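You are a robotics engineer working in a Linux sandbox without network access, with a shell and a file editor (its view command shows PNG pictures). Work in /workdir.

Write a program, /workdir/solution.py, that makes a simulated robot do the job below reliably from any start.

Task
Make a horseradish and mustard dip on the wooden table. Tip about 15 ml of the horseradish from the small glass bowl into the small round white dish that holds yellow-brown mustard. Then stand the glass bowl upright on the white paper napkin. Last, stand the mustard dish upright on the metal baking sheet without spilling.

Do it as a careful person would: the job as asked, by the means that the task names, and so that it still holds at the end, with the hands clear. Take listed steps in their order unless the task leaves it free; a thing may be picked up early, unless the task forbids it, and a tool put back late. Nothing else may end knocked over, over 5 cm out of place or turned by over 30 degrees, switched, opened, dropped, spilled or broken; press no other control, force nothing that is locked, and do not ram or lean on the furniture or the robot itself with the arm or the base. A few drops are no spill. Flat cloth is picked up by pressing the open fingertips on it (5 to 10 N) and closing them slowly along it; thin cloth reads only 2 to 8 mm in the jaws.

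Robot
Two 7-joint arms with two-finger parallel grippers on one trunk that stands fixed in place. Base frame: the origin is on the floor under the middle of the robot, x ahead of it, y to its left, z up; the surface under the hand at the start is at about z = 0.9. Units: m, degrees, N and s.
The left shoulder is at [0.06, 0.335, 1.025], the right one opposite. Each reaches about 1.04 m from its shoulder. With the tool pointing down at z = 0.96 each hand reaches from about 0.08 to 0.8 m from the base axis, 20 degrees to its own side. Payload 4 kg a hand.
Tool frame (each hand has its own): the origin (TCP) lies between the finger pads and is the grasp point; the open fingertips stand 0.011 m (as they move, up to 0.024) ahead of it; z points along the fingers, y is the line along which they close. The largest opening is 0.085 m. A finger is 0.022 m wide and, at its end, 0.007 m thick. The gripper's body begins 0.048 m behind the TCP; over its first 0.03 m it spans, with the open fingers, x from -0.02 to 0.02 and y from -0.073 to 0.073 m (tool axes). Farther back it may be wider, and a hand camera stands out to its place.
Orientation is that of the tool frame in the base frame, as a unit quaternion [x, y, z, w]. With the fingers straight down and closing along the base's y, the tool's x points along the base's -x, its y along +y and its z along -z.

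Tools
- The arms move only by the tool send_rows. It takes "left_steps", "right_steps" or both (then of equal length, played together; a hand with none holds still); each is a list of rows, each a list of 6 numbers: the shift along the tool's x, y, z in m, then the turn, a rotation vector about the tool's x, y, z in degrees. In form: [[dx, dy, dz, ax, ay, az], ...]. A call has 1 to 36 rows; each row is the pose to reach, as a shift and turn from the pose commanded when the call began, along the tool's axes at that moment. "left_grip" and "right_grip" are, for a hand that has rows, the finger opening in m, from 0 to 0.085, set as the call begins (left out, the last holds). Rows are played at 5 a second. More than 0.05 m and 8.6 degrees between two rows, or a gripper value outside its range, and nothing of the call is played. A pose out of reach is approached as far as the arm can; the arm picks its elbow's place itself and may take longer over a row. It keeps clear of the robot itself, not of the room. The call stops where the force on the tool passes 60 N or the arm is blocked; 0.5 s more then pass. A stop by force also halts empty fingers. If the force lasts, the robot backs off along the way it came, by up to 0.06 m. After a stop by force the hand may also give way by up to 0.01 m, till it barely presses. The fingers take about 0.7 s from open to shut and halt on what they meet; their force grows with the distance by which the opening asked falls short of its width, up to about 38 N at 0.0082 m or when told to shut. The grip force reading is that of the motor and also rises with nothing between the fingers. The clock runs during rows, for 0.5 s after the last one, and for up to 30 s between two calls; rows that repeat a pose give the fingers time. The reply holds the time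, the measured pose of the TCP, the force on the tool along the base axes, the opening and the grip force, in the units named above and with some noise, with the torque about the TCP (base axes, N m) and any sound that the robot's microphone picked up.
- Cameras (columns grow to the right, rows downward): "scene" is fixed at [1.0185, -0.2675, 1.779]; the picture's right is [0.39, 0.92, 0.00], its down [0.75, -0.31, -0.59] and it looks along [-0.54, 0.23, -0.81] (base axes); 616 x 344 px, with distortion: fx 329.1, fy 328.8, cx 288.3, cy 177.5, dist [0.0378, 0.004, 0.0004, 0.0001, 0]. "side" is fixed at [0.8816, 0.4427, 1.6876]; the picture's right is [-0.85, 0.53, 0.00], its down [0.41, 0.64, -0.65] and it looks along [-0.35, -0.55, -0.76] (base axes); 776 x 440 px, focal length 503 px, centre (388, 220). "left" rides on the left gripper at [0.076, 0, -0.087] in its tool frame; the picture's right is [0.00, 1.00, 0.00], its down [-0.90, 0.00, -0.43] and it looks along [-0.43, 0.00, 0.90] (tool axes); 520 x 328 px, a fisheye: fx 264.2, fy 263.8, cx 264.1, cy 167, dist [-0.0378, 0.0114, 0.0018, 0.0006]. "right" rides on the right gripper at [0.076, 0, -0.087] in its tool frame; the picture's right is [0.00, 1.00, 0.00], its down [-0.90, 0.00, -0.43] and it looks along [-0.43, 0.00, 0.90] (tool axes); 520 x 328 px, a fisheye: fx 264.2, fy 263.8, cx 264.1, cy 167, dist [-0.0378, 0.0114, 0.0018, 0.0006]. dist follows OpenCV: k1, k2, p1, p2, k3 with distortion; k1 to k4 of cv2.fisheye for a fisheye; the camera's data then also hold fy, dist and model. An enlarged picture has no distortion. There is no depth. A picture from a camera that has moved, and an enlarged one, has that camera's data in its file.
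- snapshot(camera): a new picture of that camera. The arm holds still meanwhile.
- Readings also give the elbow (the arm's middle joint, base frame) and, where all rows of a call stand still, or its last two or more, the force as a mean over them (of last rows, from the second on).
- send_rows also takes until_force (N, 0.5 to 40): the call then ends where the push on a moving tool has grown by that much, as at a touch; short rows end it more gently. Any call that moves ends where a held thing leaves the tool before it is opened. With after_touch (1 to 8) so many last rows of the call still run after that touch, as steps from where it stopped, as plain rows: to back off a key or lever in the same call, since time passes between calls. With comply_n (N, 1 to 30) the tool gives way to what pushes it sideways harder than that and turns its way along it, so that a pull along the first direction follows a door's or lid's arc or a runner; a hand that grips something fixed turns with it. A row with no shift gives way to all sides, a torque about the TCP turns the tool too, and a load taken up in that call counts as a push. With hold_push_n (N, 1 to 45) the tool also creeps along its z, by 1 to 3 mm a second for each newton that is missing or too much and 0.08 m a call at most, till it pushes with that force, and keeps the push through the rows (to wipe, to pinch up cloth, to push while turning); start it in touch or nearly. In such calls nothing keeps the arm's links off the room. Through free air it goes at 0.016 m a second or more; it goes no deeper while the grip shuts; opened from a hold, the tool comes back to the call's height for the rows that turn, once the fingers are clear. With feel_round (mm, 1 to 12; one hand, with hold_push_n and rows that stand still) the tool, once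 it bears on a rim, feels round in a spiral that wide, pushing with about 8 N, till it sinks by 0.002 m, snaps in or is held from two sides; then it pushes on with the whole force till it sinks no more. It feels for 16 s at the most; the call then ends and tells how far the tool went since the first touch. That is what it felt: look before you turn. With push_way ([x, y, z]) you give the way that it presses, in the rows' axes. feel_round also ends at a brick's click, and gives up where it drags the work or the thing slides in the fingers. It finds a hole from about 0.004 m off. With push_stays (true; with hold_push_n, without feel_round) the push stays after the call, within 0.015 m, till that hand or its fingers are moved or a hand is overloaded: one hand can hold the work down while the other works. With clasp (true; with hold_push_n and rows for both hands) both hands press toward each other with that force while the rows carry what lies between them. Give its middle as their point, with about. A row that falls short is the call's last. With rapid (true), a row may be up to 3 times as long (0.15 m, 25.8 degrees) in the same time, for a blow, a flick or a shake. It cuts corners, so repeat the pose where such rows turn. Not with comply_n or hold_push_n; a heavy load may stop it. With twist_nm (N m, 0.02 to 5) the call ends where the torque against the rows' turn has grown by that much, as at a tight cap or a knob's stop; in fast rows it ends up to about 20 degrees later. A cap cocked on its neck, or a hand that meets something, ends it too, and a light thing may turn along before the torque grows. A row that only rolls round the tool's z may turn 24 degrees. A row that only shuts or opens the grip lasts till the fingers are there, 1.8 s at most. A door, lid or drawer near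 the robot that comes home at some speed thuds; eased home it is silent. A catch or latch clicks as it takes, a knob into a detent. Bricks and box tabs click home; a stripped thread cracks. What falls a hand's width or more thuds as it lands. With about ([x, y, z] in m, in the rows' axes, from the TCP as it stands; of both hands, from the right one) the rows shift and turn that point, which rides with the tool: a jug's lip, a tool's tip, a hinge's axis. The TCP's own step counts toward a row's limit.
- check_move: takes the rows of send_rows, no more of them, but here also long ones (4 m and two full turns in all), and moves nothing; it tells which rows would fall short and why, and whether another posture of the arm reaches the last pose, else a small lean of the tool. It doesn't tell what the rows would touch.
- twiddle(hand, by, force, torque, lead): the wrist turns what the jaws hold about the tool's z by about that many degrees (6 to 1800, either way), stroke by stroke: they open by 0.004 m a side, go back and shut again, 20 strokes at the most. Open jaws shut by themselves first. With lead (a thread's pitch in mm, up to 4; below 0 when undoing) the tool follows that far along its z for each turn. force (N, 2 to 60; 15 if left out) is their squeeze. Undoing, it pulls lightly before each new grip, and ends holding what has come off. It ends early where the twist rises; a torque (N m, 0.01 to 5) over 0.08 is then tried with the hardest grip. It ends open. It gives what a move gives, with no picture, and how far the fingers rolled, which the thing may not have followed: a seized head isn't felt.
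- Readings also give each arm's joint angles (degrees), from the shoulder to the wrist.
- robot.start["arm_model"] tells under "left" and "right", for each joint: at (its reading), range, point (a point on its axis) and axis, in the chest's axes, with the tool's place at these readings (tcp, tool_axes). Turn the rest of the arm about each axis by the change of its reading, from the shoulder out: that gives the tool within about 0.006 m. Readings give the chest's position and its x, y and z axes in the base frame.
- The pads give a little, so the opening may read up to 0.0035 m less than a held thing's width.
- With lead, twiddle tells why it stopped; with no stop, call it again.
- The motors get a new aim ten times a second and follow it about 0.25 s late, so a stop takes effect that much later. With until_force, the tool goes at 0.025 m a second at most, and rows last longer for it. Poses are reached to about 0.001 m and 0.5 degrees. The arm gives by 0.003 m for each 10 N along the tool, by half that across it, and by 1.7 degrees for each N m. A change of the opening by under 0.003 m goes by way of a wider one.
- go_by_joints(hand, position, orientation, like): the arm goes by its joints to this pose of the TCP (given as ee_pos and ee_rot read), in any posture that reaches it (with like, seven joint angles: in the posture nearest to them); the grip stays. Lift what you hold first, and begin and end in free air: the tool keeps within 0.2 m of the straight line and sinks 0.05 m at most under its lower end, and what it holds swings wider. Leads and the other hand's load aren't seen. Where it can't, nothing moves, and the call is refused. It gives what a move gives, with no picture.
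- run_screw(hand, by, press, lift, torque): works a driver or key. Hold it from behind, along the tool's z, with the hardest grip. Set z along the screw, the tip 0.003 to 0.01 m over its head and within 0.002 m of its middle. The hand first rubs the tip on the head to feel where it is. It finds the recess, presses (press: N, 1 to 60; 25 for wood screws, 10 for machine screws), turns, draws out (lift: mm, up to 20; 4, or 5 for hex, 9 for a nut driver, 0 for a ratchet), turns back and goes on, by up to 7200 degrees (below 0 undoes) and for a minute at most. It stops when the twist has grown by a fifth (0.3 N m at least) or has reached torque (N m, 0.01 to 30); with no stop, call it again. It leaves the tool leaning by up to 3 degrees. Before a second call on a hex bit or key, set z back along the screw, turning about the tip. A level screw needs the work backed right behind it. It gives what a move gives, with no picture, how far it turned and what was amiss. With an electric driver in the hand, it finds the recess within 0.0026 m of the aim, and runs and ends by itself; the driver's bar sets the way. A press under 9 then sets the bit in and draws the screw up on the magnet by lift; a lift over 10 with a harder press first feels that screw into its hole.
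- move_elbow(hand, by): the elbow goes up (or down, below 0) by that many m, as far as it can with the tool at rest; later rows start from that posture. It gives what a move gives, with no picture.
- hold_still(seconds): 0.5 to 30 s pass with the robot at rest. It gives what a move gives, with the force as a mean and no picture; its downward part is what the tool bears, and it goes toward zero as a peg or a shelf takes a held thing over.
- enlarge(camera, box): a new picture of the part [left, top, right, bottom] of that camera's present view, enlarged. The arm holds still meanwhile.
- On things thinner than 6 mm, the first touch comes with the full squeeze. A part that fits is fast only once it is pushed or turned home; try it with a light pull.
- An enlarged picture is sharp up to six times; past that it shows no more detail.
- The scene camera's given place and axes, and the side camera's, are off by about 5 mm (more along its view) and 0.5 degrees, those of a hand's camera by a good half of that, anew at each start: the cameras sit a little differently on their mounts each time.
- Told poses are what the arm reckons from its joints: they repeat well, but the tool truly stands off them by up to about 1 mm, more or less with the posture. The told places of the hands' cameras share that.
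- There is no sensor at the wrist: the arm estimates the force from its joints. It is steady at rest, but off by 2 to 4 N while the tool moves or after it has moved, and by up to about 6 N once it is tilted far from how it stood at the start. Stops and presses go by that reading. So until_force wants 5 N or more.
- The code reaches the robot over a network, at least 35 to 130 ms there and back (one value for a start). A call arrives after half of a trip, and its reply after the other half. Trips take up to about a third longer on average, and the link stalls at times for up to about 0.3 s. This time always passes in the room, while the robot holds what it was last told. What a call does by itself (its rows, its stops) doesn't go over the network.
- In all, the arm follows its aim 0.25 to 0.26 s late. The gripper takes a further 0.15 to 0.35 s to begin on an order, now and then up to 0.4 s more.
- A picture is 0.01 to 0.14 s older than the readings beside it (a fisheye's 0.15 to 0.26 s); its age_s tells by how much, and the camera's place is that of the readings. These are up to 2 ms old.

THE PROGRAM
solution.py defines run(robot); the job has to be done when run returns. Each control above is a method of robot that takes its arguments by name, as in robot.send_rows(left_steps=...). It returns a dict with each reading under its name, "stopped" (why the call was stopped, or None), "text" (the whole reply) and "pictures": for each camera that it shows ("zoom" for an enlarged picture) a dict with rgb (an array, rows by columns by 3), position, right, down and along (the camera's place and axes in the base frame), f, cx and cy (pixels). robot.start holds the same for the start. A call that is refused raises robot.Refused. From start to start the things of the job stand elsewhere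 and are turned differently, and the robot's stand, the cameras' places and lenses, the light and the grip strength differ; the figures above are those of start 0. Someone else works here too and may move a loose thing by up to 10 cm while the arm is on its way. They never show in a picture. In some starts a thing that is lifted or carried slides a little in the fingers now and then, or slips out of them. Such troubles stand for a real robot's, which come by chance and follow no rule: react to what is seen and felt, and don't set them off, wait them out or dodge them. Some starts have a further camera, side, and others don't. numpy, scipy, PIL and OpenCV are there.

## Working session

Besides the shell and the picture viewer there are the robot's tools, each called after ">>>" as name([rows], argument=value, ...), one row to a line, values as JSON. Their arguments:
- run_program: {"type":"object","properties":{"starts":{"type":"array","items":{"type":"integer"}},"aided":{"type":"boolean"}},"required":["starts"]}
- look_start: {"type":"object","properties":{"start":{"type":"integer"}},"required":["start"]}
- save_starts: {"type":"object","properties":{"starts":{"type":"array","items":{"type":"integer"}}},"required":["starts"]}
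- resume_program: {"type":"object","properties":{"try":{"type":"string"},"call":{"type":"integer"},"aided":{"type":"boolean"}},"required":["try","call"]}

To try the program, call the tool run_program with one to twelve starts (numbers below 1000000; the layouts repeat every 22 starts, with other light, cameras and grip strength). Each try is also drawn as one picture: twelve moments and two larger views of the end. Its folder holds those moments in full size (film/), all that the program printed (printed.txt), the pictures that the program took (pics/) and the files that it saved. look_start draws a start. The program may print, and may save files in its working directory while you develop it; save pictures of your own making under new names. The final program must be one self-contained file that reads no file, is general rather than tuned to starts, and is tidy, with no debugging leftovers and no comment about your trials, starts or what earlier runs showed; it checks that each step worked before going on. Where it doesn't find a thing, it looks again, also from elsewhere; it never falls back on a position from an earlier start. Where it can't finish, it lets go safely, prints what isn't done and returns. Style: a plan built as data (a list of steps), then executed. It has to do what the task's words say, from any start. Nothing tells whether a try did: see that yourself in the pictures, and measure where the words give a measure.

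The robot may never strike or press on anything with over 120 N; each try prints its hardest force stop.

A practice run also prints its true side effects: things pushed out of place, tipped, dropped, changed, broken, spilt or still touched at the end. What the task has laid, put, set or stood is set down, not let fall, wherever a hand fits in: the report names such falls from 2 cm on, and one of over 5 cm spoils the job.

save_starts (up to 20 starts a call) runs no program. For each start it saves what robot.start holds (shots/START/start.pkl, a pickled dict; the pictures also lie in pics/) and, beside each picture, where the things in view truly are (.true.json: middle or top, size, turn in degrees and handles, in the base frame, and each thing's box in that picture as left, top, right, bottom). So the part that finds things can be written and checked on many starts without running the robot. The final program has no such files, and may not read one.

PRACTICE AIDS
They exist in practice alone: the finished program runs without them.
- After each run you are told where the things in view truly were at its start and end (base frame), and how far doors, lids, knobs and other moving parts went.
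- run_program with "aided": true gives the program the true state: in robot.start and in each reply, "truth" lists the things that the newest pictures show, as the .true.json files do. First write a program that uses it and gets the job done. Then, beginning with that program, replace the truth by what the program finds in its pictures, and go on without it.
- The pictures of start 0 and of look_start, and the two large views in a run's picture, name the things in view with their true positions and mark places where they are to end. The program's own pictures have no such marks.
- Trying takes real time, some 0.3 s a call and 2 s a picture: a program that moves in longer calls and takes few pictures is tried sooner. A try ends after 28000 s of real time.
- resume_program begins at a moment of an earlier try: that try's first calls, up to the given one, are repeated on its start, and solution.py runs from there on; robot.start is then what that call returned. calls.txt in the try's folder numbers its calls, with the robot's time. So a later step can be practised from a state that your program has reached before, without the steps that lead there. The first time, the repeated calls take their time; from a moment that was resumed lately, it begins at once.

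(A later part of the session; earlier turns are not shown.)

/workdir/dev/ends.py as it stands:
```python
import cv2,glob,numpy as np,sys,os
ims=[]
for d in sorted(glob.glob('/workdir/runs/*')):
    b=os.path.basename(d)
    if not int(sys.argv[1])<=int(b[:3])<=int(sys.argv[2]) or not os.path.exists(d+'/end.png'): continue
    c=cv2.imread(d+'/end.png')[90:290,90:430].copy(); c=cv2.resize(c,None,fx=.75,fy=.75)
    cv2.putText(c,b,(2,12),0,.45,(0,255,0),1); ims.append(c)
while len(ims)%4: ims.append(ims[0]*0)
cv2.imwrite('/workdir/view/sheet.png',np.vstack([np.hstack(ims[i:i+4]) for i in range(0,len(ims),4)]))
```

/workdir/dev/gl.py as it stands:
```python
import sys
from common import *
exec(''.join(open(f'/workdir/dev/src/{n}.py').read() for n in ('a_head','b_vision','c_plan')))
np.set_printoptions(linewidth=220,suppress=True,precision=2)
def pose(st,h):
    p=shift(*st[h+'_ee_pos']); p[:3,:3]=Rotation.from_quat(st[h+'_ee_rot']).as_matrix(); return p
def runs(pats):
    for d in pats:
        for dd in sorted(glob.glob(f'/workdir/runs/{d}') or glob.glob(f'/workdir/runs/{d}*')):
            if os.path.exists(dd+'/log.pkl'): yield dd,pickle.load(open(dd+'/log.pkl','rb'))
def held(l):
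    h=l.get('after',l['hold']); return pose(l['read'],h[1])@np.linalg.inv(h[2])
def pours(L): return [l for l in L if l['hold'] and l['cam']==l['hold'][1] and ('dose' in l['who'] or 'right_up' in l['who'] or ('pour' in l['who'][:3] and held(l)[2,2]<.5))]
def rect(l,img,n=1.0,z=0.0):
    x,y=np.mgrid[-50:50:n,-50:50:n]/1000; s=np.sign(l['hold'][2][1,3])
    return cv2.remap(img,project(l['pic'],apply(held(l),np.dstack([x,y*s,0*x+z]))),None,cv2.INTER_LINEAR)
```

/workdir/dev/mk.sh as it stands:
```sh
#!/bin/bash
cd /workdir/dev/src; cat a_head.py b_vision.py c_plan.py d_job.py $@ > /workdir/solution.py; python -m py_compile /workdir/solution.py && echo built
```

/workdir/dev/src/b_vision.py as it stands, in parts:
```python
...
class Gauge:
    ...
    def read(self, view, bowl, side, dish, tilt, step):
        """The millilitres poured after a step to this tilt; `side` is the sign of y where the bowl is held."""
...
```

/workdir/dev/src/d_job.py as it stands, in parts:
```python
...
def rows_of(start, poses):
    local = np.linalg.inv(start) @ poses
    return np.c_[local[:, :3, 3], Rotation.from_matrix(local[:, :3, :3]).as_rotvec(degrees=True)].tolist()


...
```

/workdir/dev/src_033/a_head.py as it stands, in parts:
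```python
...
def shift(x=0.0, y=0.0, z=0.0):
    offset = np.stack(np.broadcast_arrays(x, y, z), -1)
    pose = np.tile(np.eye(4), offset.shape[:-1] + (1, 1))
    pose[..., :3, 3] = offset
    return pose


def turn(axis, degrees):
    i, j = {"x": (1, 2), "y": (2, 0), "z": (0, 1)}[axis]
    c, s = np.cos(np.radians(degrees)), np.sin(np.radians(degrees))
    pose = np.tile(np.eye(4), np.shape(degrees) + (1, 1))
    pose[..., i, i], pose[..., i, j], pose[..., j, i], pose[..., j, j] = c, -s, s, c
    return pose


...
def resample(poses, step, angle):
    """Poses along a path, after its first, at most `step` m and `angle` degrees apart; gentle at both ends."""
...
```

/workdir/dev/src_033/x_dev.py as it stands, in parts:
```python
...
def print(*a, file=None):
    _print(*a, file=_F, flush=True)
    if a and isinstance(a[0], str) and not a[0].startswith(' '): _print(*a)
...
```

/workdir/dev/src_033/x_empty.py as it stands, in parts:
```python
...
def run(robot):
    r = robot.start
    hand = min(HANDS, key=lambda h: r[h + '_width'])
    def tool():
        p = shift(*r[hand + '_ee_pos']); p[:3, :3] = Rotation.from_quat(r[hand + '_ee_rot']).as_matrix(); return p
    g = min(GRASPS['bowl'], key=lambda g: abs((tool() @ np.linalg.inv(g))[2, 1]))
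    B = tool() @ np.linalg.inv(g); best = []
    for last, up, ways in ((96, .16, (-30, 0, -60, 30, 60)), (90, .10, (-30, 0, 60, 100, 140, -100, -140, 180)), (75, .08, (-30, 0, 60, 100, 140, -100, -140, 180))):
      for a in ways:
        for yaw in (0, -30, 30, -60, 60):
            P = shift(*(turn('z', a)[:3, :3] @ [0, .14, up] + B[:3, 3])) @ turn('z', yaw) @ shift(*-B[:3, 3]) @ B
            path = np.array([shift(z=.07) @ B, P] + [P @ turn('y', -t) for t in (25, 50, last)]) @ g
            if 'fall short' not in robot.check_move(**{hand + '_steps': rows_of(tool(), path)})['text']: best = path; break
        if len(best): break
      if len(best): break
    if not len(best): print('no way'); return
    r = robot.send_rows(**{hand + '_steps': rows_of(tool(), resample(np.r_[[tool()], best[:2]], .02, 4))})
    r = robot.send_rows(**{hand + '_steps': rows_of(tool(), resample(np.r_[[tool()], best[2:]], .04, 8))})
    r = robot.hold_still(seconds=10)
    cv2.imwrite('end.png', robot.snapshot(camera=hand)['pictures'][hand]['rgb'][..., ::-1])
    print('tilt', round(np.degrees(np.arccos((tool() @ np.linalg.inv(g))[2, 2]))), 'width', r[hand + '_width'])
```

>>> run_program(starts=[324,325,326,327,328,329,330,331,332,333])

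```text
start 324: the program ran to its end; ended at 195 s after 117 calls; force stops 0; side effects: none; picture: runs/096_start324/film.png
truly, at the start (base frame, m): small glass bowl middle [0.37, 0.276, 0.923], turned -165.0 degrees; mustard dish middle [0.398, 0.028, 0.915], turned 162.0 degrees; paper napkin middle [0.608, 0.218, 0.901], its own corners [[0.519, 0.25, 0.9], [0.6, 0.124, 0.9], [0.6, 0.124, 0.901], [0.519, 0.25, 0.901]], 54% lying open; baking sheet top [0.45, -0.178, 0.904], turned 1.0 degrees; baking sheet middle [0.45, -0.178, 0.909], turned 1.0 degrees; spoon middle [0.562, -0.13, 0.951], turned -88.0 degrees; teaspoon middle [0.457, -0.213, 0.911], turned -89.0 degrees
truly, at the end (base frame, m): small glass bowl middle [0.612, 0.217, 0.924], turned -130.0 degrees; mustard dish middle [0.361, -0.178, 0.919], turned -162.0 degrees; paper napkin middle [0.608, 0.218, 0.901], its own corners [[0.519, 0.25, 0.9], [0.6, 0.124, 0.9], [0.6, 0.124, 0.901], [0.519, 0.25, 0.901]], 54% lying open; baking sheet top [0.452, -0.177, 0.904], turned 1.0 degrees; teaspoon middle [0.46, -0.212, 0.911], turned -88.0 degrees; rectangular dish middle [0.673, 0.502, 0.934], turned -90.0 degrees; baking sheet middle [0.452, -0.177, 0.909], turned 1.0 degrees

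start 325: the program ran to its end; ended at 203 s after 135 calls; force stops 0; side effects: none; picture: runs/096_start325/film.png
truly, at the start (base frame, m): small glass bowl middle [0.584, 0.026, 0.923], turned -143.0 degrees; mustard dish middle [0.638, -0.149, 0.915], turned -26.0 degrees; paper napkin middle [0.658, 0.218, 0.901], its own corners [[0.569, 0.25, 0.9], [0.65, 0.124, 0.9], [0.65, 0.124, 0.901], [0.569, 0.25, 0.901]], 54% lying open; baking sheet top [0.555, -0.364, 0.904], turned 1.0 degrees; baking sheet middle [0.555, -0.364, 0.909], turned 1.0 degrees; teaspoon middle [0.562, -0.399, 0.911], turned -89.0 degrees; spoon middle [0.667, -0.314, 0.953], turned -88.0 degrees
truly, at the end (base frame, m): small glass bowl middle [0.66, 0.223, 0.924], turned -132.0 degrees; mustard dish middle [0.456, -0.426, 0.919], turned -76.0 degrees; paper napkin middle [0.658, 0.218, 0.901], its own corners [[0.569, 0.25, 0.9], [0.65, 0.124, 0.9], [0.65, 0.124, 0.901], [0.569, 0.25, 0.901]], 54% lying open; baking sheet top [0.556, -0.364, 0.904], turned 1.0 degrees; teaspoon middle [0.563, -0.399, 0.911], turned -89.0 degrees; baking sheet middle [0.556, -0.364, 0.909], turned 1.0 degrees; tongs middle [0.405, 0.855, 0.915], turned -90.0 degrees; spoon middle [0.675, -0.313, 0.955], turned -88.0 degrees; small ramekin middle [0.645, 0.725, 0.923], turned -90.0 degrees; whisk middle [0.48, 0.85, 0.927], turned -90.0 degrees; rectangular dish middle [0.722, 0.503, 0.934], turned -90.0 degrees

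start 326: the program ran to its end; ended at 212 s after 135 calls; force stops 0; side effects: none; picture: runs/096_start326/film.png
truly, at the start (base frame, m): small glass bowl middle [0.364, 0.203, 0.923], turned -113.0 degrees; mustard dish middle [0.712, -0.08, 0.915], turned 76.0 degrees; paper napkin middle [0.658, 0.218, 0.901], its own corners [[0.569, 0.25, 0.9], [0.65, 0.124, 0.9], [0.65, 0.124, 0.901], [0.569, 0.25, 0.901]], 54% lying open; baking sheet top [0.555, -0.337, 0.904], turned 1.0 degrees; baking sheet middle [0.555, -0.337, 0.909], turned 1.0 degrees; teaspoon middle [0.562, -0.372, 0.911], turned -89.0 degrees; spoon middle [0.667, -0.287, 0.953], turned -88.0 degrees
truly, at the end (base frame, m): small glass bowl middle [0.653, 0.215, 0.924], turned -138.0 degrees; mustard dish middle [0.475, -0.313, 0.919], turned 54.0 degrees; paper napkin middle [0.658, 0.218, 0.901], its own corners [[0.569, 0.25, 0.9], [0.65, 0.124, 0.9], [0.65, 0.124, 0.901], [0.569, 0.25, 0.901]], 54% lying open; baking sheet top [0.558, -0.336, 0.904], turned 1.0 degrees; teaspoon middle [0.567, -0.37, 0.911], turned -88.0 degrees; baking sheet middle [0.558, -0.336, 0.909], turned 1.0 degrees; tongs middle [0.405, 0.855, 0.915], turned -90.0 degrees; small ramekin middle [0.645, 0.725, 0.923], turned -90.0 degrees; whisk middle [0.48, 0.85, 0.927], turned -90.0 degrees; rectangular dish middle [0.722, 0.503, 0.934], turned -90.0 degrees

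start 327: the program ran to its end; ended at 233 s after 179 calls; force stops 0; side effects: none; picture: runs/096_start327/film.png
truly, at the start (base frame, m): small glass bowl middle [0.459, 0.06, 0.923], turned -178.0 degrees; mustard dish middle [0.564, 0.021, 0.915], turned 175.0 degrees; paper napkin middle [0.608, 0.218, 0.901], its own corners [[0.519, 0.25, 0.9], [0.6, 0.124, 0.9], [0.6, 0.124, 0.901], [0.519, 0.25, 0.901]], 54% lying open; baking sheet top [0.505, -0.208, 0.904], turned 1.0 degrees; baking sheet middle [0.505, -0.208, 0.909], turned 1.0 degrees; teaspoon middle [0.512, -0.243, 0.911], turned -89.0 degrees; spoon middle [0.617, -0.159, 0.952], turned -88.0 degrees
truly, at the end (base frame, m): small glass bowl middle [0.611, 0.22, 0.924], turned 140.0 degrees; mustard dish middle [0.415, -0.185, 0.919], turned -150.0 degrees; paper napkin middle [0.608, 0.218, 0.901], its own corners [[0.519, 0.25, 0.9], [0.601, 0.124, 0.9], [0.601, 0.124, 0.901], [0.519, 0.25, 0.901]], 54% lying open; baking sheet top [0.506, -0.208, 0.904], turned 1.0 degrees; small ramekin middle [0.595, 0.725, 0.923], turned -90.0 degrees; teaspoon middle [0.513, -0.243, 0.911], turned -89.0 degrees; rectangular dish middle [0.673, 0.502, 0.934], turned -90.0 degrees; tongs middle [0.355, 0.855, 0.915], turned -90.0 degrees; fork middle [0.64, 0.645, 0.911], turned -4.0 degrees; whisk middle [0.43, 0.85, 0.927], turned -90.0 degrees; lid middle [0.625, 0.83, 1.021], turned -80.0 degrees; baking sheet middle [0.506, -0.208, 0.909], turned 1.0 degrees
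stand the glass bowl on the napkin: the bowl has slid in the fingers
stand the glass bowl on the napkin: the left arm didn't get through: it fell short

start 328: the program ran to its end; ended at 172 s after 117 calls; force stops 0; side effects: none; picture: runs/096_start328/film.png
truly, at the start (base frame, m): small glass bowl middle [0.475, 0.275, 0.923], turned 168.0 degrees; mustard dish middle [0.51, 0.033, 0.915], turned 166.0 degrees; paper napkin middle [0.658, 0.268, 0.901], its own corners [[0.569, 0.3, 0.9], [0.65, 0.174, 0.9], [0.65, 0.174, 0.901], [0.569, 0.3, 0.901]], 54% lying open; baking sheet top [0.555, -0.191, 0.904], turned 1.0 degrees; baking sheet middle [0.555, -0.191, 0.909], turned 1.0 degrees; teaspoon middle [0.562, -0.226, 0.911], turned -89.0 degrees; spoon middle [0.667, -0.142, 0.951], turned -88.0 degrees
truly, at the end (base frame, m): small glass bowl middle [0.649, 0.269, 0.924], turned 133.0 degrees; mustard dish middle [0.463, -0.16, 0.919], turned -153.0 degrees; paper napkin middle [0.658, 0.268, 0.901], its own corners [[0.569, 0.3, 0.9], [0.65, 0.174, 0.9], [0.65, 0.174, 0.901], [0.569, 0.3, 0.901]], 54% lying open; baking sheet top [0.556, -0.191, 0.904], turned 1.0 degrees; teaspoon middle [0.563, -0.226, 0.911], turned -89.0 degrees; rectangular dish middle [0.722, 0.553, 0.934], turned -90.0 degrees

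start 329: the program ran to its end; ended at 182 s after 117 calls; force stops 0; side effects: none; picture: runs/096_start329/film.png
truly, at the start (base frame, m): small glass bowl middle [0.328, 0.38, 0.923], turned -121.0 degrees; mustard dish middle [0.645, -0.002, 0.915], turned 113.0 degrees; paper napkin middle [0.608, 0.218, 0.901], its own corners [[0.519, 0.25, 0.9], [0.6, 0.124, 0.9], [0.6, 0.124, 0.901], [0.519, 0.25, 0.901]], 54% lying open; baking sheet top [0.505, -0.214, 0.904], turned 1.0 degrees; baking sheet middle [0.505, -0.214, 0.909], turned 1.0 degrees; teaspoon middle [0.512, -0.249, 0.911], turned -89.0 degrees; spoon middle [0.617, -0.166, 0.951], turned -88.0 degrees
truly, at the end (base frame, m): small glass bowl middle [0.613, 0.22, 0.924], turned -177.0 degrees; mustard dish middle [0.412, -0.185, 0.919], turned 157.0 degrees; paper napkin middle [0.608, 0.218, 0.901], its own corners [[0.519, 0.25, 0.9], [0.6, 0.124, 0.9], [0.6, 0.124, 0.901], [0.519, 0.25, 0.901]], 54% lying open; baking sheet top [0.506, -0.214, 0.904], turned 1.0 degrees; teaspoon middle [0.513, -0.249, 0.911], turned -89.0 degrees; small ramekin middle [0.595, 0.725, 0.923], turned -90.0 degrees; rectangular dish middle [0.673, 0.502, 0.934], turned -90.0 degrees; tongs middle [0.355, 0.855, 0.915], turned -90.0 degrees; fork middle [0.64, 0.645, 0.911], turned -4.0 degrees; whisk middle [0.43, 0.85, 0.927], turned -90.0 degrees; lid middle [0.625, 0.83, 1.021], turned -80.0 degrees; baking sheet middle [0.506, -0.214, 0.909], turned 1.0 degrees

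start 330: the program ran to its end; ended at 181 s after 116 calls; force stops 0; side effects: none; picture: runs/096_start330/film.png
truly, at the start (base frame, m): small glass bowl middle [0.554, -0.06, 0.923], turned 130.0 degrees; mustard dish middle [0.398, -0.035, 0.915], turned 109.0 degrees; paper napkin middle [0.658, 0.218, 0.901], its own corners [[0.569, 0.25, 0.9], [0.65, 0.124, 0.9], [0.65, 0.124, 0.901], [0.569, 0.25, 0.901]], 54% lying open; baking sheet top [0.555, -0.287, 0.904], turned 1.0 degrees; baking sheet middle [0.555, -0.287, 0.909], turned 1.0 degrees; teaspoon middle [0.562, -0.322, 0.911], turned -89.0 degrees; spoon middle [0.667, -0.238, 0.952], turned -88.0 degrees
truly, at the end (base frame, m): small glass bowl middle [0.659, 0.221, 0.924], turned 164.0 degrees; mustard dish middle [0.472, -0.252, 0.919], turned 68.0 degrees; paper napkin middle [0.657, 0.218, 0.901], its own corners [[0.569, 0.25, 0.9], [0.65, 0.124, 0.9], [0.65, 0.124, 0.901], [0.569, 0.25, 0.901]], 54% lying open; baking sheet top [0.556, -0.287, 0.904], turned 1.0 degrees; teaspoon middle [0.563, -0.322, 0.911], turned -89.0 degrees; baking sheet middle [0.556, -0.287, 0.909], turned 1.0 degrees; tongs middle [0.405, 0.855, 0.915], turned -90.0 degrees; small ramekin middle [0.645, 0.725, 0.923], turned -90.0 degrees; whisk middle [0.48, 0.85, 0.927], turned -90.0 degrees; rectangular dish middle [0.722, 0.503, 0.934], turned -90.0 degrees

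start 331: the program ran to its end; ended at 178 s after 115 calls; force stops 0; side effects: none; picture: runs/096_start331/film.png
truly, at the start (base frame, m): small glass bowl middle [0.701, 0.089, 0.923], turned -52.0 degrees; mustard dish middle [0.63, -0.045, 0.915], turned -83.0 degrees; paper napkin middle [0.658, 0.268, 0.901], its own corners [[0.569, 0.3, 0.9], [0.65, 0.174, 0.9], [0.65, 0.174, 0.901], [0.569, 0.3, 0.901]], 54% lying open; baking sheet top [0.555, -0.277, 0.904], turned 1.0 degrees; baking sheet middle [0.555, -0.277, 0.909], turned 1.0 degrees; teaspoon middle [0.562, -0.312, 0.911], turned -89.0 degrees; spoon middle [0.667, -0.229, 0.951], turned -88.0 degrees
truly, at the end (base frame, m): small glass bowl middle [0.662, 0.282, 0.924], turned -93.0 degrees; mustard dish middle [0.471, -0.244, 0.919], turned -90.0 degrees; paper napkin middle [0.658, 0.268, 0.901], its own corners [[0.569, 0.3, 0.9], [0.65, 0.174, 0.9], [0.65, 0.174, 0.901], [0.569, 0.3, 0.901]], 54% lying open; baking sheet top [0.556, -0.277, 0.904], turned 1.0 degrees; teaspoon middle [0.563, -0.312, 0.911], turned -89.0 degrees; baking sheet middle [0.556, -0.277, 0.909], turned 1.0 degrees; rectangular dish middle [0.723, 0.552, 0.934], turned -90.0 degrees

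start 332: the program ran to its end; ended at 203 s after 134 calls; force stops 0; side effects: none; picture: runs/096_start332/film.png
truly, at the start (base frame, m): small glass bowl middle [0.383, 0.275, 0.923], turned -148.0 degrees; mustard dish middle [0.374, -0.083, 0.915], turned -77.0 degrees; paper napkin middle [0.658, 0.168, 0.901], its own corners [[0.569, 0.2, 0.9], [0.65, 0.074, 0.9], [0.65, 0.074, 0.901], [0.569, 0.2, 0.901]], 54% lying open; baking sheet top [0.555, -0.279, 0.904], turned 1.0 degrees; baking sheet middle [0.555, -0.279, 0.909], turned 1.0 degrees; teaspoon middle [0.562, -0.314, 0.911], turned -89.0 degrees; spoon middle [0.667, -0.23, 0.952], turned -88.0 degrees
truly, at the end (base frame, m): small glass bowl middle [0.663, 0.172, 0.924], turned 162.0 degrees; mustard dish middle [0.467, -0.315, 0.919], turned -40.0 degrees; paper napkin middle [0.658, 0.168, 0.901], its own corners [[0.569, 0.2, 0.9], [0.65, 0.074, 0.9], [0.65, 0.074, 0.901], [0.569, 0.2, 0.901]], 54% lying open; baking sheet top [0.556, -0.279, 0.904], turned 1.0 degrees; tongs middle [0.405, 0.805, 0.915], turned -90.0 degrees; teaspoon middle [0.563, -0.314, 0.911], turned -89.0 degrees; whisk middle [0.48, 0.8, 0.927], turned -90.0 degrees; small ramekin middle [0.645, 0.675, 0.923], turned -90.0 degrees; baking sheet middle [0.556, -0.279, 0.909], turned 1.0 degrees; lid middle [0.675, 0.78, 1.021], turned -80.0 degrees; fork middle [0.69, 0.595, 0.911], turned -4.0 degrees; rectangular dish middle [0.723, 0.452, 0.934], turned -90.0 degrees

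start 333: the program ran to its end; ended at 207 s after 132 calls; force stops 0; side effects: none; picture: runs/096_start333/film.png
truly, at the start (base frame, m): small glass bowl middle [0.719, 0.056, 0.923], turned -123.0 degrees; mustard dish middle [0.424, 0.131, 0.915], turned 169.0 degrees; paper napkin middle [0.658, 0.268, 0.901], its own corners [[0.569, 0.3, 0.9], [0.65, 0.174, 0.9], [0.65, 0.174, 0.901], [0.569, 0.3, 0.901]], 54% lying open; baking sheet top [0.555, -0.318, 0.904], turned 1.0 degrees; baking sheet middle [0.555, -0.318, 0.909], turned 1.0 degrees; teaspoon middle [0.562, -0.353, 0.911], turned -89.0 degrees; spoon middle [0.667, -0.27, 0.951], turned -88.0 degrees
truly, at the end (base frame, m): small glass bowl middle [0.659, 0.276, 0.924], turned -87.0 degrees; mustard dish middle [0.464, -0.288, 0.919], turned 176.0 degrees; paper napkin middle [0.658, 0.268, 0.901], its own corners [[0.569, 0.3, 0.9], [0.65, 0.174, 0.9], [0.65, 0.174, 0.901], [0.569, 0.3, 0.901]], 54% lying open; baking sheet top [0.557, -0.317, 0.904], turned 1.0 degrees; teaspoon middle [0.565, -0.352, 0.911], turned -88.0 degrees; baking sheet middle [0.557, -0.317, 0.909], turned 1.0 degrees; rectangular dish middle [0.723, 0.552, 0.934], turned -90.0 degrees
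```

```bash
cd /workdir/dev; python fin.py 096; cp ../view/sheet.png ../view/fin096.png; for d in ../runs/096*; do echo $d $(grep hold_still $d/calls.txt | head -3 | tr '\n' ' ' | cut -c1-200); done; sed -n 80,150p ../runs/096_start327/calls.txt | cut -c1-150
```

```text
../runs/096_start324 67 104.0 s hold_still 70 113.6 s hold_still 73 123.1 s hold_still
../runs/096_start325 84 105.1 s hold_still 87 112.4 s hold_still 90 119.6 s hold_still
../runs/096_start326 86 113.8 s hold_still 89 121.2 s hold_still 92 128.7 s hold_still
../runs/096_start327 110 120.8 s hold_still 113 127.3 s hold_still 116 133.8 s hold_still
../runs/096_start328 68 96.0 s hold_still 71 102.4 s hold_still 74 108.9 s hold_still
../runs/096_start329 68 101.7 s hold_still 71 108.3 s hold_still 74 114.8 s hold_still
../runs/096_start330 70 99.0 s hold_still 73 105.2 s hold_still 76 111.5 s hold_still
../runs/096_start331 68 98.5 s hold_still 71 105.0 s hold_still 74 111.6 s hold_still
../runs/096_start332 86 116.0 s hold_still 89 122.4 s hold_still 92 128.8 s hold_still
../runs/096_start333 84 116.4 s hold_still 87 122.8 s hold_still 90 129.3 s hold_still
80 98.0 s snapshot
81 99.2 s send_rows
82 99.3 s snapshot
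83 100.5 s send_rows
84 100.6 s snapshot
85 101.8 s send_rows
86 101.9 s snapshot
87 103.2 s send_rows
88 103.2 s snapshot
89 104.5 s send_rows
90 104.5 s snapshot
91 105.8 s send_rows
92 105.8 s snapshot
93 107.0 s send_rows
94 107.1 s snapshot
95 108.3 s send_rows
96 108.4 s snapshot
97 109.7 s send_rows
98 109.7 s snapshot
99 111.0 s send_rows
100 111.0 s snapshot
101 112.3 s send_rows
102 112.3 s snapshot
103 113.6 s send_rows
104 113.6 s snapshot
105 114.9 s send_rows
106 114.9 s snapshot
107 116.2 s send_rows
108 116.2 s snapshot
109 118.3 s send_rows
110 120.8 s hold_still
111 120.9 s snapshot
112 124.7 s send_rows
113 127.3 s hold_still
114 127.3 s snapshot
115 131.2 s send_rows
116 133.8 s hold_still
117 133.8 s snapshot
118 135.7 s send_rows
119 137.4 s send_rows
120 141.2 s send_rows
121 142.3 s send_rows
122 144.1 s send_rows
123 146.8 s send_rows
124 148.3 s send_rows
125 151.0 s send_rows
126 153.3 s go_by_joints
127 155.3 s send_rows
128 155.3 s snapshot
129 157.1 s send_rows
130 157.3 s snapshot
131 158.7 s send_rows
132 161.1 s send_rows
133 162.3 s send_rows
134 162.4 s snapshot
135 164.7 s send_rows
136 164.7 s snapshot
137 164.9 s check_move
138 167.1 s send_rows
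139 167.1 s snapshot
140 168.1 s snapshot
141 168.2 s snapshot
142 171.4 s send_rows
143 175.1 s send_rows
144 176.3 s send_rows
145 178.1 s send_rows
146 179.4 s send_rows
147 179.5 s snapshot
148 179.8 s snapshot
149 180.7 s snapshot
150 180.8 s snapshot
```

View /workdir/view/fin096.png

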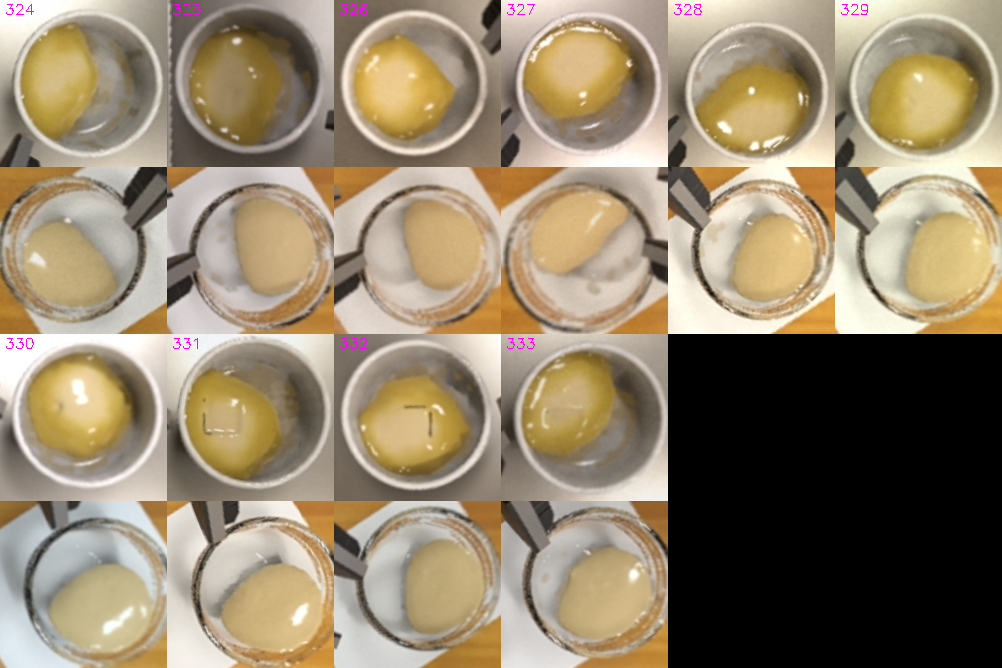

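View /workdir/runs/096_start327/film.png

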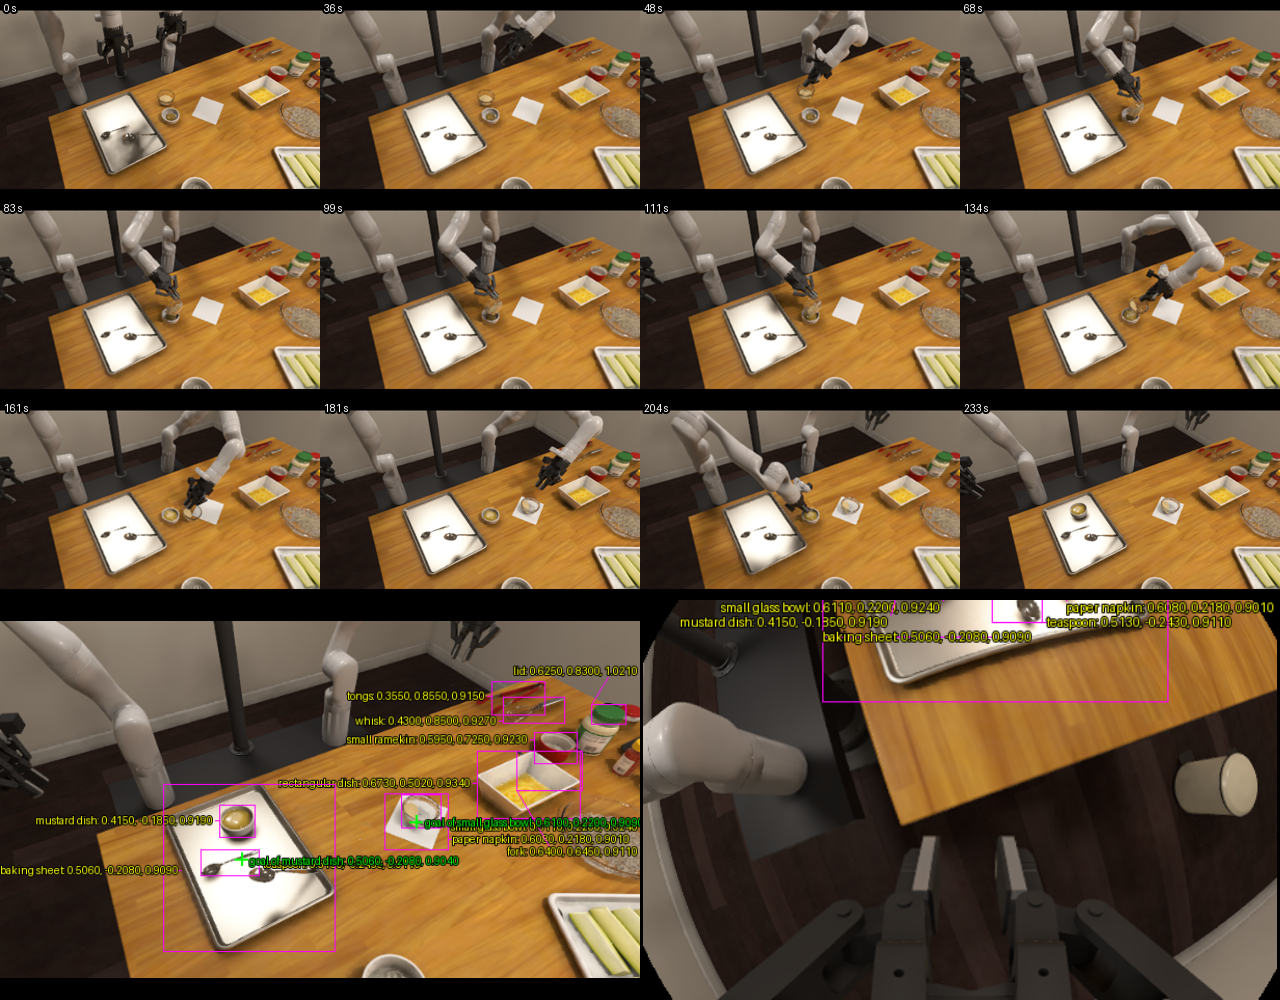

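```bash
cd /workdir; dev/mk.sh x_empty.py
```

```text
built
```

>>> resume_program(try="096_start327", call=110)

```text
start 327: the program ran to its end; ended at 138 s after 5 calls; force stops 0; side effects: horseradish bowl tipped; spilled 17 ml or g; horseradish bowl is still touched; something was spilt; picture: runs/097_start327/film.png
truly, at the start (base frame, m): small glass bowl middle [0.459, 0.06, 0.923], turned -178.0 degrees; mustard dish middle [0.564, 0.021, 0.915], turned 175.0 degrees; paper napkin middle [0.608, 0.218, 0.901], its own corners [[0.519, 0.25, 0.9], [0.6, 0.124, 0.9], [0.6, 0.124, 0.901], [0.519, 0.25, 0.901]], 54% lying open; baking sheet top [0.505, -0.208, 0.904], turned 1.0 degrees; baking sheet middle [0.505, -0.208, 0.909], turned 1.0 degrees; teaspoon middle [0.512, -0.243, 0.911], turned -89.0 degrees; spoon middle [0.617, -0.159, 0.952], turned -88.0 degrees
truly, at the end (base frame, m): small glass bowl middle [0.656, 0.156, 1.182], turned 110.0 degrees; mustard dish middle [0.564, 0.021, 0.915], turned 175.0 degrees; paper napkin middle [0.608, 0.218, 0.901], its own corners [[0.519, 0.25, 0.9], [0.6, 0.124, 0.9], [0.6, 0.124, 0.901], [0.519, 0.25, 0.901]], 54% lying open; baking sheet top [0.506, -0.208, 0.904], turned 1.0 degrees; teaspoon middle [0.512, -0.243, 0.911], turned -89.0 degrees; rectangular dish middle [0.673, 0.502, 0.934], turned -90.0 degrees; spoon middle [0.621, -0.157, 0.955], turned -88.0 degrees; baking sheet middle [0.506, -0.208, 0.909], turned 1.0 degrees
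tilt 168 width 0.0056
```

>>> resume_program(try="096_start324", call=67)

```text
start 324: the program ran to its end; ended at 122 s after 5 calls; force stops 0; side effects: horseradish bowl tipped; spilled 24 ml or g; horseradish bowl is still touched; something was spilt; picture: runs/098_start324/film.png
truly, at the start (base frame, m): small glass bowl middle [0.37, 0.276, 0.923], turned -165.0 degrees; mustard dish middle [0.398, 0.028, 0.915], turned 162.0 degrees; paper napkin middle [0.608, 0.218, 0.901], its own corners [[0.519, 0.25, 0.9], [0.6, 0.124, 0.9], [0.6, 0.124, 0.901], [0.519, 0.25, 0.901]], 54% lying open; baking sheet top [0.45, -0.178, 0.904], turned 1.0 degrees; baking sheet middle [0.45, -0.178, 0.909], turned 1.0 degrees; spoon middle [0.562, -0.13, 0.951], turned -88.0 degrees; teaspoon middle [0.457, -0.213, 0.911], turned -89.0 degrees
truly, at the end (base frame, m): small glass bowl middle [0.453, 0.125, 1.173], turned -58.0 degrees; mustard dish middle [0.398, 0.028, 0.915], turned 162.0 degrees; paper napkin middle [0.608, 0.218, 0.901], its own corners [[0.519, 0.25, 0.9], [0.6, 0.124, 0.9], [0.6, 0.124, 0.901], [0.519, 0.25, 0.901]], 54% lying open; baking sheet top [0.451, -0.178, 0.904], turned 1.0 degrees; spoon middle [0.566, -0.127, 0.955], turned -88.0 degrees; teaspoon middle [0.457, -0.213, 0.911], turned -89.0 degrees; baking sheet middle [0.451, -0.178, 0.909], turned 1.0 degrees
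tilt 158 width 0.0061
```

>>> resume_program(try="096_start328", call=68)

```text
start 328: the program ran to its end; ended at 116 s after 9 calls; force stops 0; side effects: horseradish bowl tipped; spilled 26 ml or g; horseradish bowl is still touched; something was spilt; picture: runs/099_start328/film.png
truly, at the start (base frame, m): small glass bowl middle [0.475, 0.275, 0.923], turned 168.0 degrees; mustard dish middle [0.51, 0.033, 0.915], turned 166.0 degrees; paper napkin middle [0.658, 0.268, 0.901], its own corners [[0.569, 0.3, 0.9], [0.65, 0.174, 0.9], [0.65, 0.174, 0.901], [0.569, 0.3, 0.901]], 54% lying open; baking sheet top [0.555, -0.191, 0.904], turned 1.0 degrees; baking sheet middle [0.555, -0.191, 0.909], turned 1.0 degrees; teaspoon middle [0.562, -0.226, 0.911], turned -89.0 degrees; spoon middle [0.667, -0.142, 0.951], turned -88.0 degrees
truly, at the end (base frame, m): small glass bowl middle [0.604, 0.146, 1.171], turned -43.0 degrees; mustard dish middle [0.51, 0.033, 0.915], turned 166.0 degrees; paper napkin middle [0.658, 0.268, 0.901], its own corners [[0.569, 0.3, 0.9], [0.65, 0.174, 0.9], [0.65, 0.174, 0.901], [0.569, 0.3, 0.901]], 54% lying open; baking sheet top [0.556, -0.191, 0.904], turned 1.0 degrees; spoon middle [0.671, -0.14, 0.955], turned -88.0 degrees; baking sheet middle [0.556, -0.191, 0.909], turned 1.0 degrees; rectangular dish middle [0.722, 0.553, 0.934], turned -90.0 degrees
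tilt 168 width 0.0059
```

```bash
cd /workdir; dev/mk.sh; python dev/ends.py 97 120
```

```text
built
```

View /workdir/view/sheet.png

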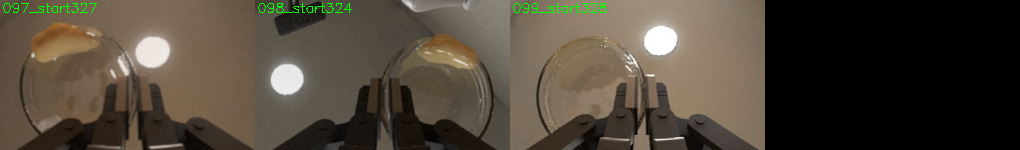

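```bash
cd /workdir; python - <<'E'
s=open('dev/src/x_empty.py').read()
s=s.replace("""    r = robot.hold_still(seconds=10)
""","""    r = robot.hold_still(seconds=3)
    for back in (0, 35, 55, 20):
        T = P @ turn('y', -(last - back)) @ g
        r = robot.send_rows(**{hand + '_steps': rows_of(tool(), resample(np.array([tool(), T]), .04, 8))})
        poses = np.array([shift(z=z) @ T for z in (.07, .07, -.07, .07, -.07, .07, -.07, .07, 0, 0)])
        try: r = robot.send_rows(**{hand + '_steps': rows_of(tool(), poses)}, rapid=True); print(r['stopped'], end=' ')
        except robot.Refused as e: print(str(e)[:100])
    r = robot.send_rows(**{hand + '_steps': rows_of(tool(), resample(np.array([tool(), best[-1]]), .04, 8))})
    r = robot.hold_still(seconds=1)
""")
open('dev/src/x_shake.py','w').write(s)
E
dev/mk.sh x_shake.py
```

```text
built
```

>>> resume_program(try="096_start327", call=110)

```text
start 327: the program ran to its end; ended at 153 s after 15 calls; force stops 1, the hardest at 60 N; side effects: horseradish bowl tipped; spilled 26 ml or g; horseradish bowl is still touched; something was spilt; picture: runs/100_start327/film.png
truly, at the start (base frame, m): small glass bowl middle [0.459, 0.06, 0.923], turned -178.0 degrees; mustard dish middle [0.564, 0.021, 0.915], turned 175.0 degrees; paper napkin middle [0.608, 0.218, 0.901], its own corners [[0.519, 0.25, 0.9], [0.6, 0.124, 0.9], [0.6, 0.124, 0.901], [0.519, 0.25, 0.901]], 54% lying open; baking sheet top [0.505, -0.208, 0.904], turned 1.0 degrees; baking sheet middle [0.505, -0.208, 0.909], turned 1.0 degrees; teaspoon middle [0.512, -0.243, 0.911], turned -89.0 degrees; spoon middle [0.617, -0.159, 0.952], turned -88.0 degrees
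truly, at the end (base frame, m): small glass bowl middle [0.66, 0.158, 1.18], turned 113.0 degrees; mustard dish middle [0.564, 0.021, 0.915], turned 175.0 degrees; paper napkin middle [0.608, 0.218, 0.901], its own corners [[0.519, 0.25, 0.9], [0.6, 0.124, 0.9], [0.6, 0.124, 0.901], [0.519, 0.25, 0.901]], 54% lying open; baking sheet top [0.506, -0.208, 0.904], turned 1.0 degrees; teaspoon middle [0.512, -0.243, 0.911], turned -89.0 degrees; rectangular dish middle [0.673, 0.502, 0.934], turned -90.0 degrees; spoon middle [0.621, -0.157, 0.955], turned -88.0 degrees; baking sheet middle [0.506, -0.208, 0.909], turned 1.0 degrees
stopped in row 4 (left hand): the force on the tool passed its limit at 60 N (the readings are from after the stop); the commanded pose is now the measured one None None None tilt 168 width 0.0056
```

```bash
cd /workdir; dev/mk.sh; python dev/ends.py 100 120
```

```text
built
```

View /workdir/view/sheet.png

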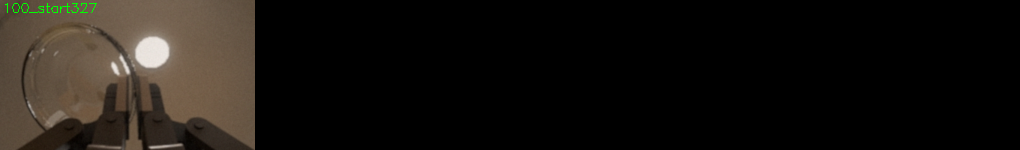

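```bash
cd /workdir; sed -i 's/(.07, .07, -.07, .07, -.07, .07, -.07, .07, 0, 0)/(.09, .09, -.04, .09, -.04, .09, -.04, .09, 0)/; s/for back in (0, 35, 55, 20)/for back in (0, 35, 50)/' dev/src/x_shake.py; dev/mk.sh x_shake.py
```

```text
built
```

>>> resume_program(try="096_start324", call=67)

```text
start 324: the program ran to its end; ended at 132 s after 13 calls; force stops 0; side effects: horseradish bowl tipped; spilled 31 ml or g; horseradish bowl is still touched; something was spilt; picture: runs/101_start324/film.png
truly, at the start (base frame, m): small glass bowl middle [0.37, 0.276, 0.923], turned -165.0 degrees; mustard dish middle [0.398, 0.028, 0.915], turned 162.0 degrees; paper napkin middle [0.608, 0.218, 0.901], its own corners [[0.519, 0.25, 0.9], [0.6, 0.124, 0.9], [0.6, 0.124, 0.901], [0.519, 0.25, 0.901]], 54% lying open; baking sheet top [0.45, -0.178, 0.904], turned 1.0 degrees; baking sheet middle [0.45, -0.178, 0.909], turned 1.0 degrees; spoon middle [0.562, -0.13, 0.951], turned -88.0 degrees; teaspoon middle [0.457, -0.213, 0.911], turned -89.0 degrees
truly, at the end (base frame, m): small glass bowl middle [0.457, 0.13, 1.171], turned -59.0 degrees; mustard dish middle [0.398, 0.028, 0.915], turned 162.0 degrees; paper napkin middle [0.608, 0.218, 0.901], its own corners [[0.519, 0.25, 0.9], [0.6, 0.124, 0.9], [0.6, 0.124, 0.901], [0.519, 0.25, 0.901]], 54% lying open; baking sheet top [0.451, -0.178, 0.904], turned 1.0 degrees; spoon middle [0.566, -0.127, 0.955], turned -88.0 degrees; teaspoon middle [0.457, -0.213, 0.911], turned -89.0 degrees; baking sheet middle [0.451, -0.178, 0.909], turned 1.0 degrees
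stopped in row 7 (left hand): the arm was blocked; the commanded pose is now the measured one None None tilt 168 width 0.0061
```

>>> resume_program(try="096_start329", call=68)

```text
start 329: the program ran to its end; ended at 141 s after 22 calls; force stops 0; side effects: horseradish bowl tipped; spilled 30 ml or g; horseradish bowl is still touched; something was spilt; picture: runs/102_start329/film.png
truly, at the start (base frame, m): small glass bowl middle [0.328, 0.38, 0.923], turned -121.0 degrees; mustard dish middle [0.645, -0.002, 0.915], turned 113.0 degrees; paper napkin middle [0.608, 0.218, 0.901], its own corners [[0.519, 0.25, 0.9], [0.6, 0.124, 0.9], [0.6, 0.124, 0.901], [0.519, 0.25, 0.901]], 54% lying open; baking sheet top [0.505, -0.214, 0.904], turned 1.0 degrees; baking sheet middle [0.505, -0.214, 0.909], turned 1.0 degrees; teaspoon middle [0.512, -0.249, 0.911], turned -89.0 degrees; spoon middle [0.617, -0.166, 0.951], turned -88.0 degrees
truly, at the end (base frame, m): small glass bowl middle [0.668, 0.131, 1.167], turned -91.0 degrees; mustard dish middle [0.645, -0.002, 0.915], turned 113.0 degrees; paper napkin middle [0.608, 0.218, 0.901], its own corners [[0.519, 0.25, 0.9], [0.6, 0.124, 0.9], [0.6, 0.124, 0.901], [0.519, 0.25, 0.901]], 54% lying open; baking sheet top [0.506, -0.214, 0.904], turned 1.0 degrees; spoon middle [0.621, -0.163, 0.955], turned -88.0 degrees; small ramekin middle [0.595, 0.725, 0.923], turned -90.0 degrees; rectangular dish middle [0.673, 0.502, 0.934], turned -90.0 degrees; tongs middle [0.355, 0.855, 0.915], turned -90.0 degrees; fork middle [0.64, 0.645, 0.911], turned -4.0 degrees; whisk middle [0.43, 0.85, 0.927], turned -90.0 degrees; lid middle [0.625, 0.83, 1.021], turned -80.0 degrees
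stopped in row 5 (right hand): the arm was blocked; the commanded pose is now the measured one None None tilt 168 width 0.0056
```

>>> resume_program(try="096_start330", call=70)

```text
start 330: the program ran to its end; ended at 126 s after 13 calls; force stops 1, the hardest at 60 N; side effects: horseradish bowl tipped; spilled 31 ml or g; horseradish bowl is still touched; something was spilt; picture: runs/103_start330/film.png
truly, at the start (base frame, m): small glass bowl middle [0.554, -0.06, 0.923], turned 130.0 degrees; mustard dish middle [0.398, -0.035, 0.915], turned 109.0 degrees; paper napkin middle [0.658, 0.218, 0.901], its own corners [[0.569, 0.25, 0.9], [0.65, 0.124, 0.9], [0.65, 0.124, 0.901], [0.569, 0.25, 0.901]], 54% lying open; baking sheet top [0.555, -0.287, 0.904], turned 1.0 degrees; baking sheet middle [0.555, -0.287, 0.909], turned 1.0 degrees; teaspoon middle [0.562, -0.322, 0.911], turned -89.0 degrees; spoon middle [0.667, -0.238, 0.952], turned -88.0 degrees
truly, at the end (base frame, m): small glass bowl middle [0.442, 0.063, 1.17], turned 102.0 degrees; mustard dish middle [0.398, -0.035, 0.915], turned 109.0 degrees; paper napkin middle [0.656, 0.215, 0.901], its own corners [[0.566, 0.243, 0.9], [0.653, 0.121, 0.9], [0.653, 0.121, 0.901], [0.566, 0.243, 0.901]], 54% lying open; baking sheet top [0.556, -0.287, 0.904], turned 1.0 degrees; teaspoon middle [0.562, -0.322, 0.911], turned -89.0 degrees; baking sheet middle [0.556, -0.287, 0.909], turned 1.0 degrees; spoon middle [0.671, -0.236, 0.955], turned -88.0 degrees
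stopped in row 7 (left hand): the force on the tool passed its limit at 60 N (the readings are from after the stop); the commanded pose is now the measured one None None tilt 168 width 0.0049
```

>>> resume_program(try="096_start331", call=68)

```text
start 331: the program ran to its end; ended at 134 s after 17 calls; force stops 0; side effects: horseradish bowl tipped; spilled 32 ml or g; horseradish bowl is still touched; something was spilt; picture: runs/104_start331/film.png
truly, at the start (base frame, m): small glass bowl middle [0.701, 0.089, 0.923], turned -52.0 degrees; mustard dish middle [0.63, -0.045, 0.915], turned -83.0 degrees; paper napkin middle [0.658, 0.268, 0.901], its own corners [[0.569, 0.3, 0.9], [0.65, 0.174, 0.9], [0.65, 0.174, 0.901], [0.569, 0.3, 0.901]], 54% lying open; baking sheet top [0.555, -0.277, 0.904], turned 1.0 degrees; baking sheet middle [0.555, -0.277, 0.909], turned 1.0 degrees; teaspoon middle [0.562, -0.312, 0.911], turned -89.0 degrees; spoon middle [0.667, -0.229, 0.951], turned -88.0 degrees
truly, at the end (base frame, m): small glass bowl middle [0.717, 0.065, 1.167], turned 152.0 degrees; mustard dish middle [0.63, -0.045, 0.915], turned -83.0 degrees; paper napkin middle [0.658, 0.268, 0.901], its own corners [[0.569, 0.3, 0.9], [0.65, 0.174, 0.9], [0.65, 0.174, 0.901], [0.569, 0.3, 0.901]], 54% lying open; baking sheet top [0.556, -0.277, 0.904], turned 1.0 degrees; spoon middle [0.671, -0.226, 0.955], turned -88.0 degrees; rectangular dish middle [0.723, 0.552, 0.934], turned -90.0 degrees; mayonnaise ramekin middle [0.965, -0.166, 0.928], turned -90.0 degrees
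stopped in row 5 (right hand): the arm was blocked; the commanded pose is now the measured one None None tilt 168 width 0.006
```

```bash
cd /workdir; dev/mk.sh; python dev/ends.py 101 120
```

```text
built
```

View /workdir/view/sheet.png

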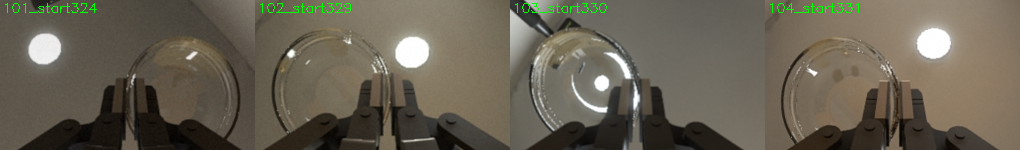

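```bash
cd /workdir; dev/mk.sh x_shake.py
```

```text
built
```

>>> resume_program(try="096_start325", call=84)

```text
start 325: the program ran to its end; ended at 134 s after 15 calls; force stops 0; side effects: horseradish bowl tipped; spilled 31 ml or g; horseradish bowl is still touched; something was spilt; picture: runs/105_start325/film.png
truly, at the start (base frame, m): small glass bowl middle [0.584, 0.026, 0.923], turned -143.0 degrees; mustard dish middle [0.638, -0.149, 0.915], turned -26.0 degrees; paper napkin middle [0.658, 0.218, 0.901], its own corners [[0.569, 0.25, 0.9], [0.65, 0.124, 0.9], [0.65, 0.124, 0.901], [0.569, 0.25, 0.901]], 54% lying open; baking sheet top [0.555, -0.364, 0.904], turned 1.0 degrees; baking sheet middle [0.555, -0.364, 0.909], turned 1.0 degrees; teaspoon middle [0.562, -0.399, 0.911], turned -89.0 degrees; spoon middle [0.667, -0.314, 0.953], turned -88.0 degrees
truly, at the end (base frame, m): small glass bowl middle [0.729, -0.04, 1.167], turned -147.0 degrees; mustard dish middle [0.638, -0.149, 0.915], turned -26.0 degrees; paper napkin middle [0.658, 0.218, 0.901], its own corners [[0.569, 0.25, 0.9], [0.65, 0.124, 0.9], [0.65, 0.124, 0.901], [0.569, 0.25, 0.901]], 54% lying open; baking sheet top [0.556, -0.364, 0.904], turned 1.0 degrees; spoon middle [0.671, -0.313, 0.955], turned -88.0 degrees; mayonnaise ramekin middle [0.965, -0.253, 0.928], turned -90.0 degrees; baking sheet middle [0.556, -0.364, 0.909], turned 1.0 degrees; tongs middle [0.405, 0.855, 0.915], turned -90.0 degrees; small ramekin middle [0.645, 0.725, 0.923], turned -90.0 degrees; teaspoon middle [0.562, -0.399, 0.911], turned -89.0 degrees; whisk middle [0.48, 0.85, 0.927], turned -90.0 degrees; rectangular dish middle [0.722, 0.503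, 0.934], turned -90.0 degrees
None None None tilt 168 width 0.0064
```

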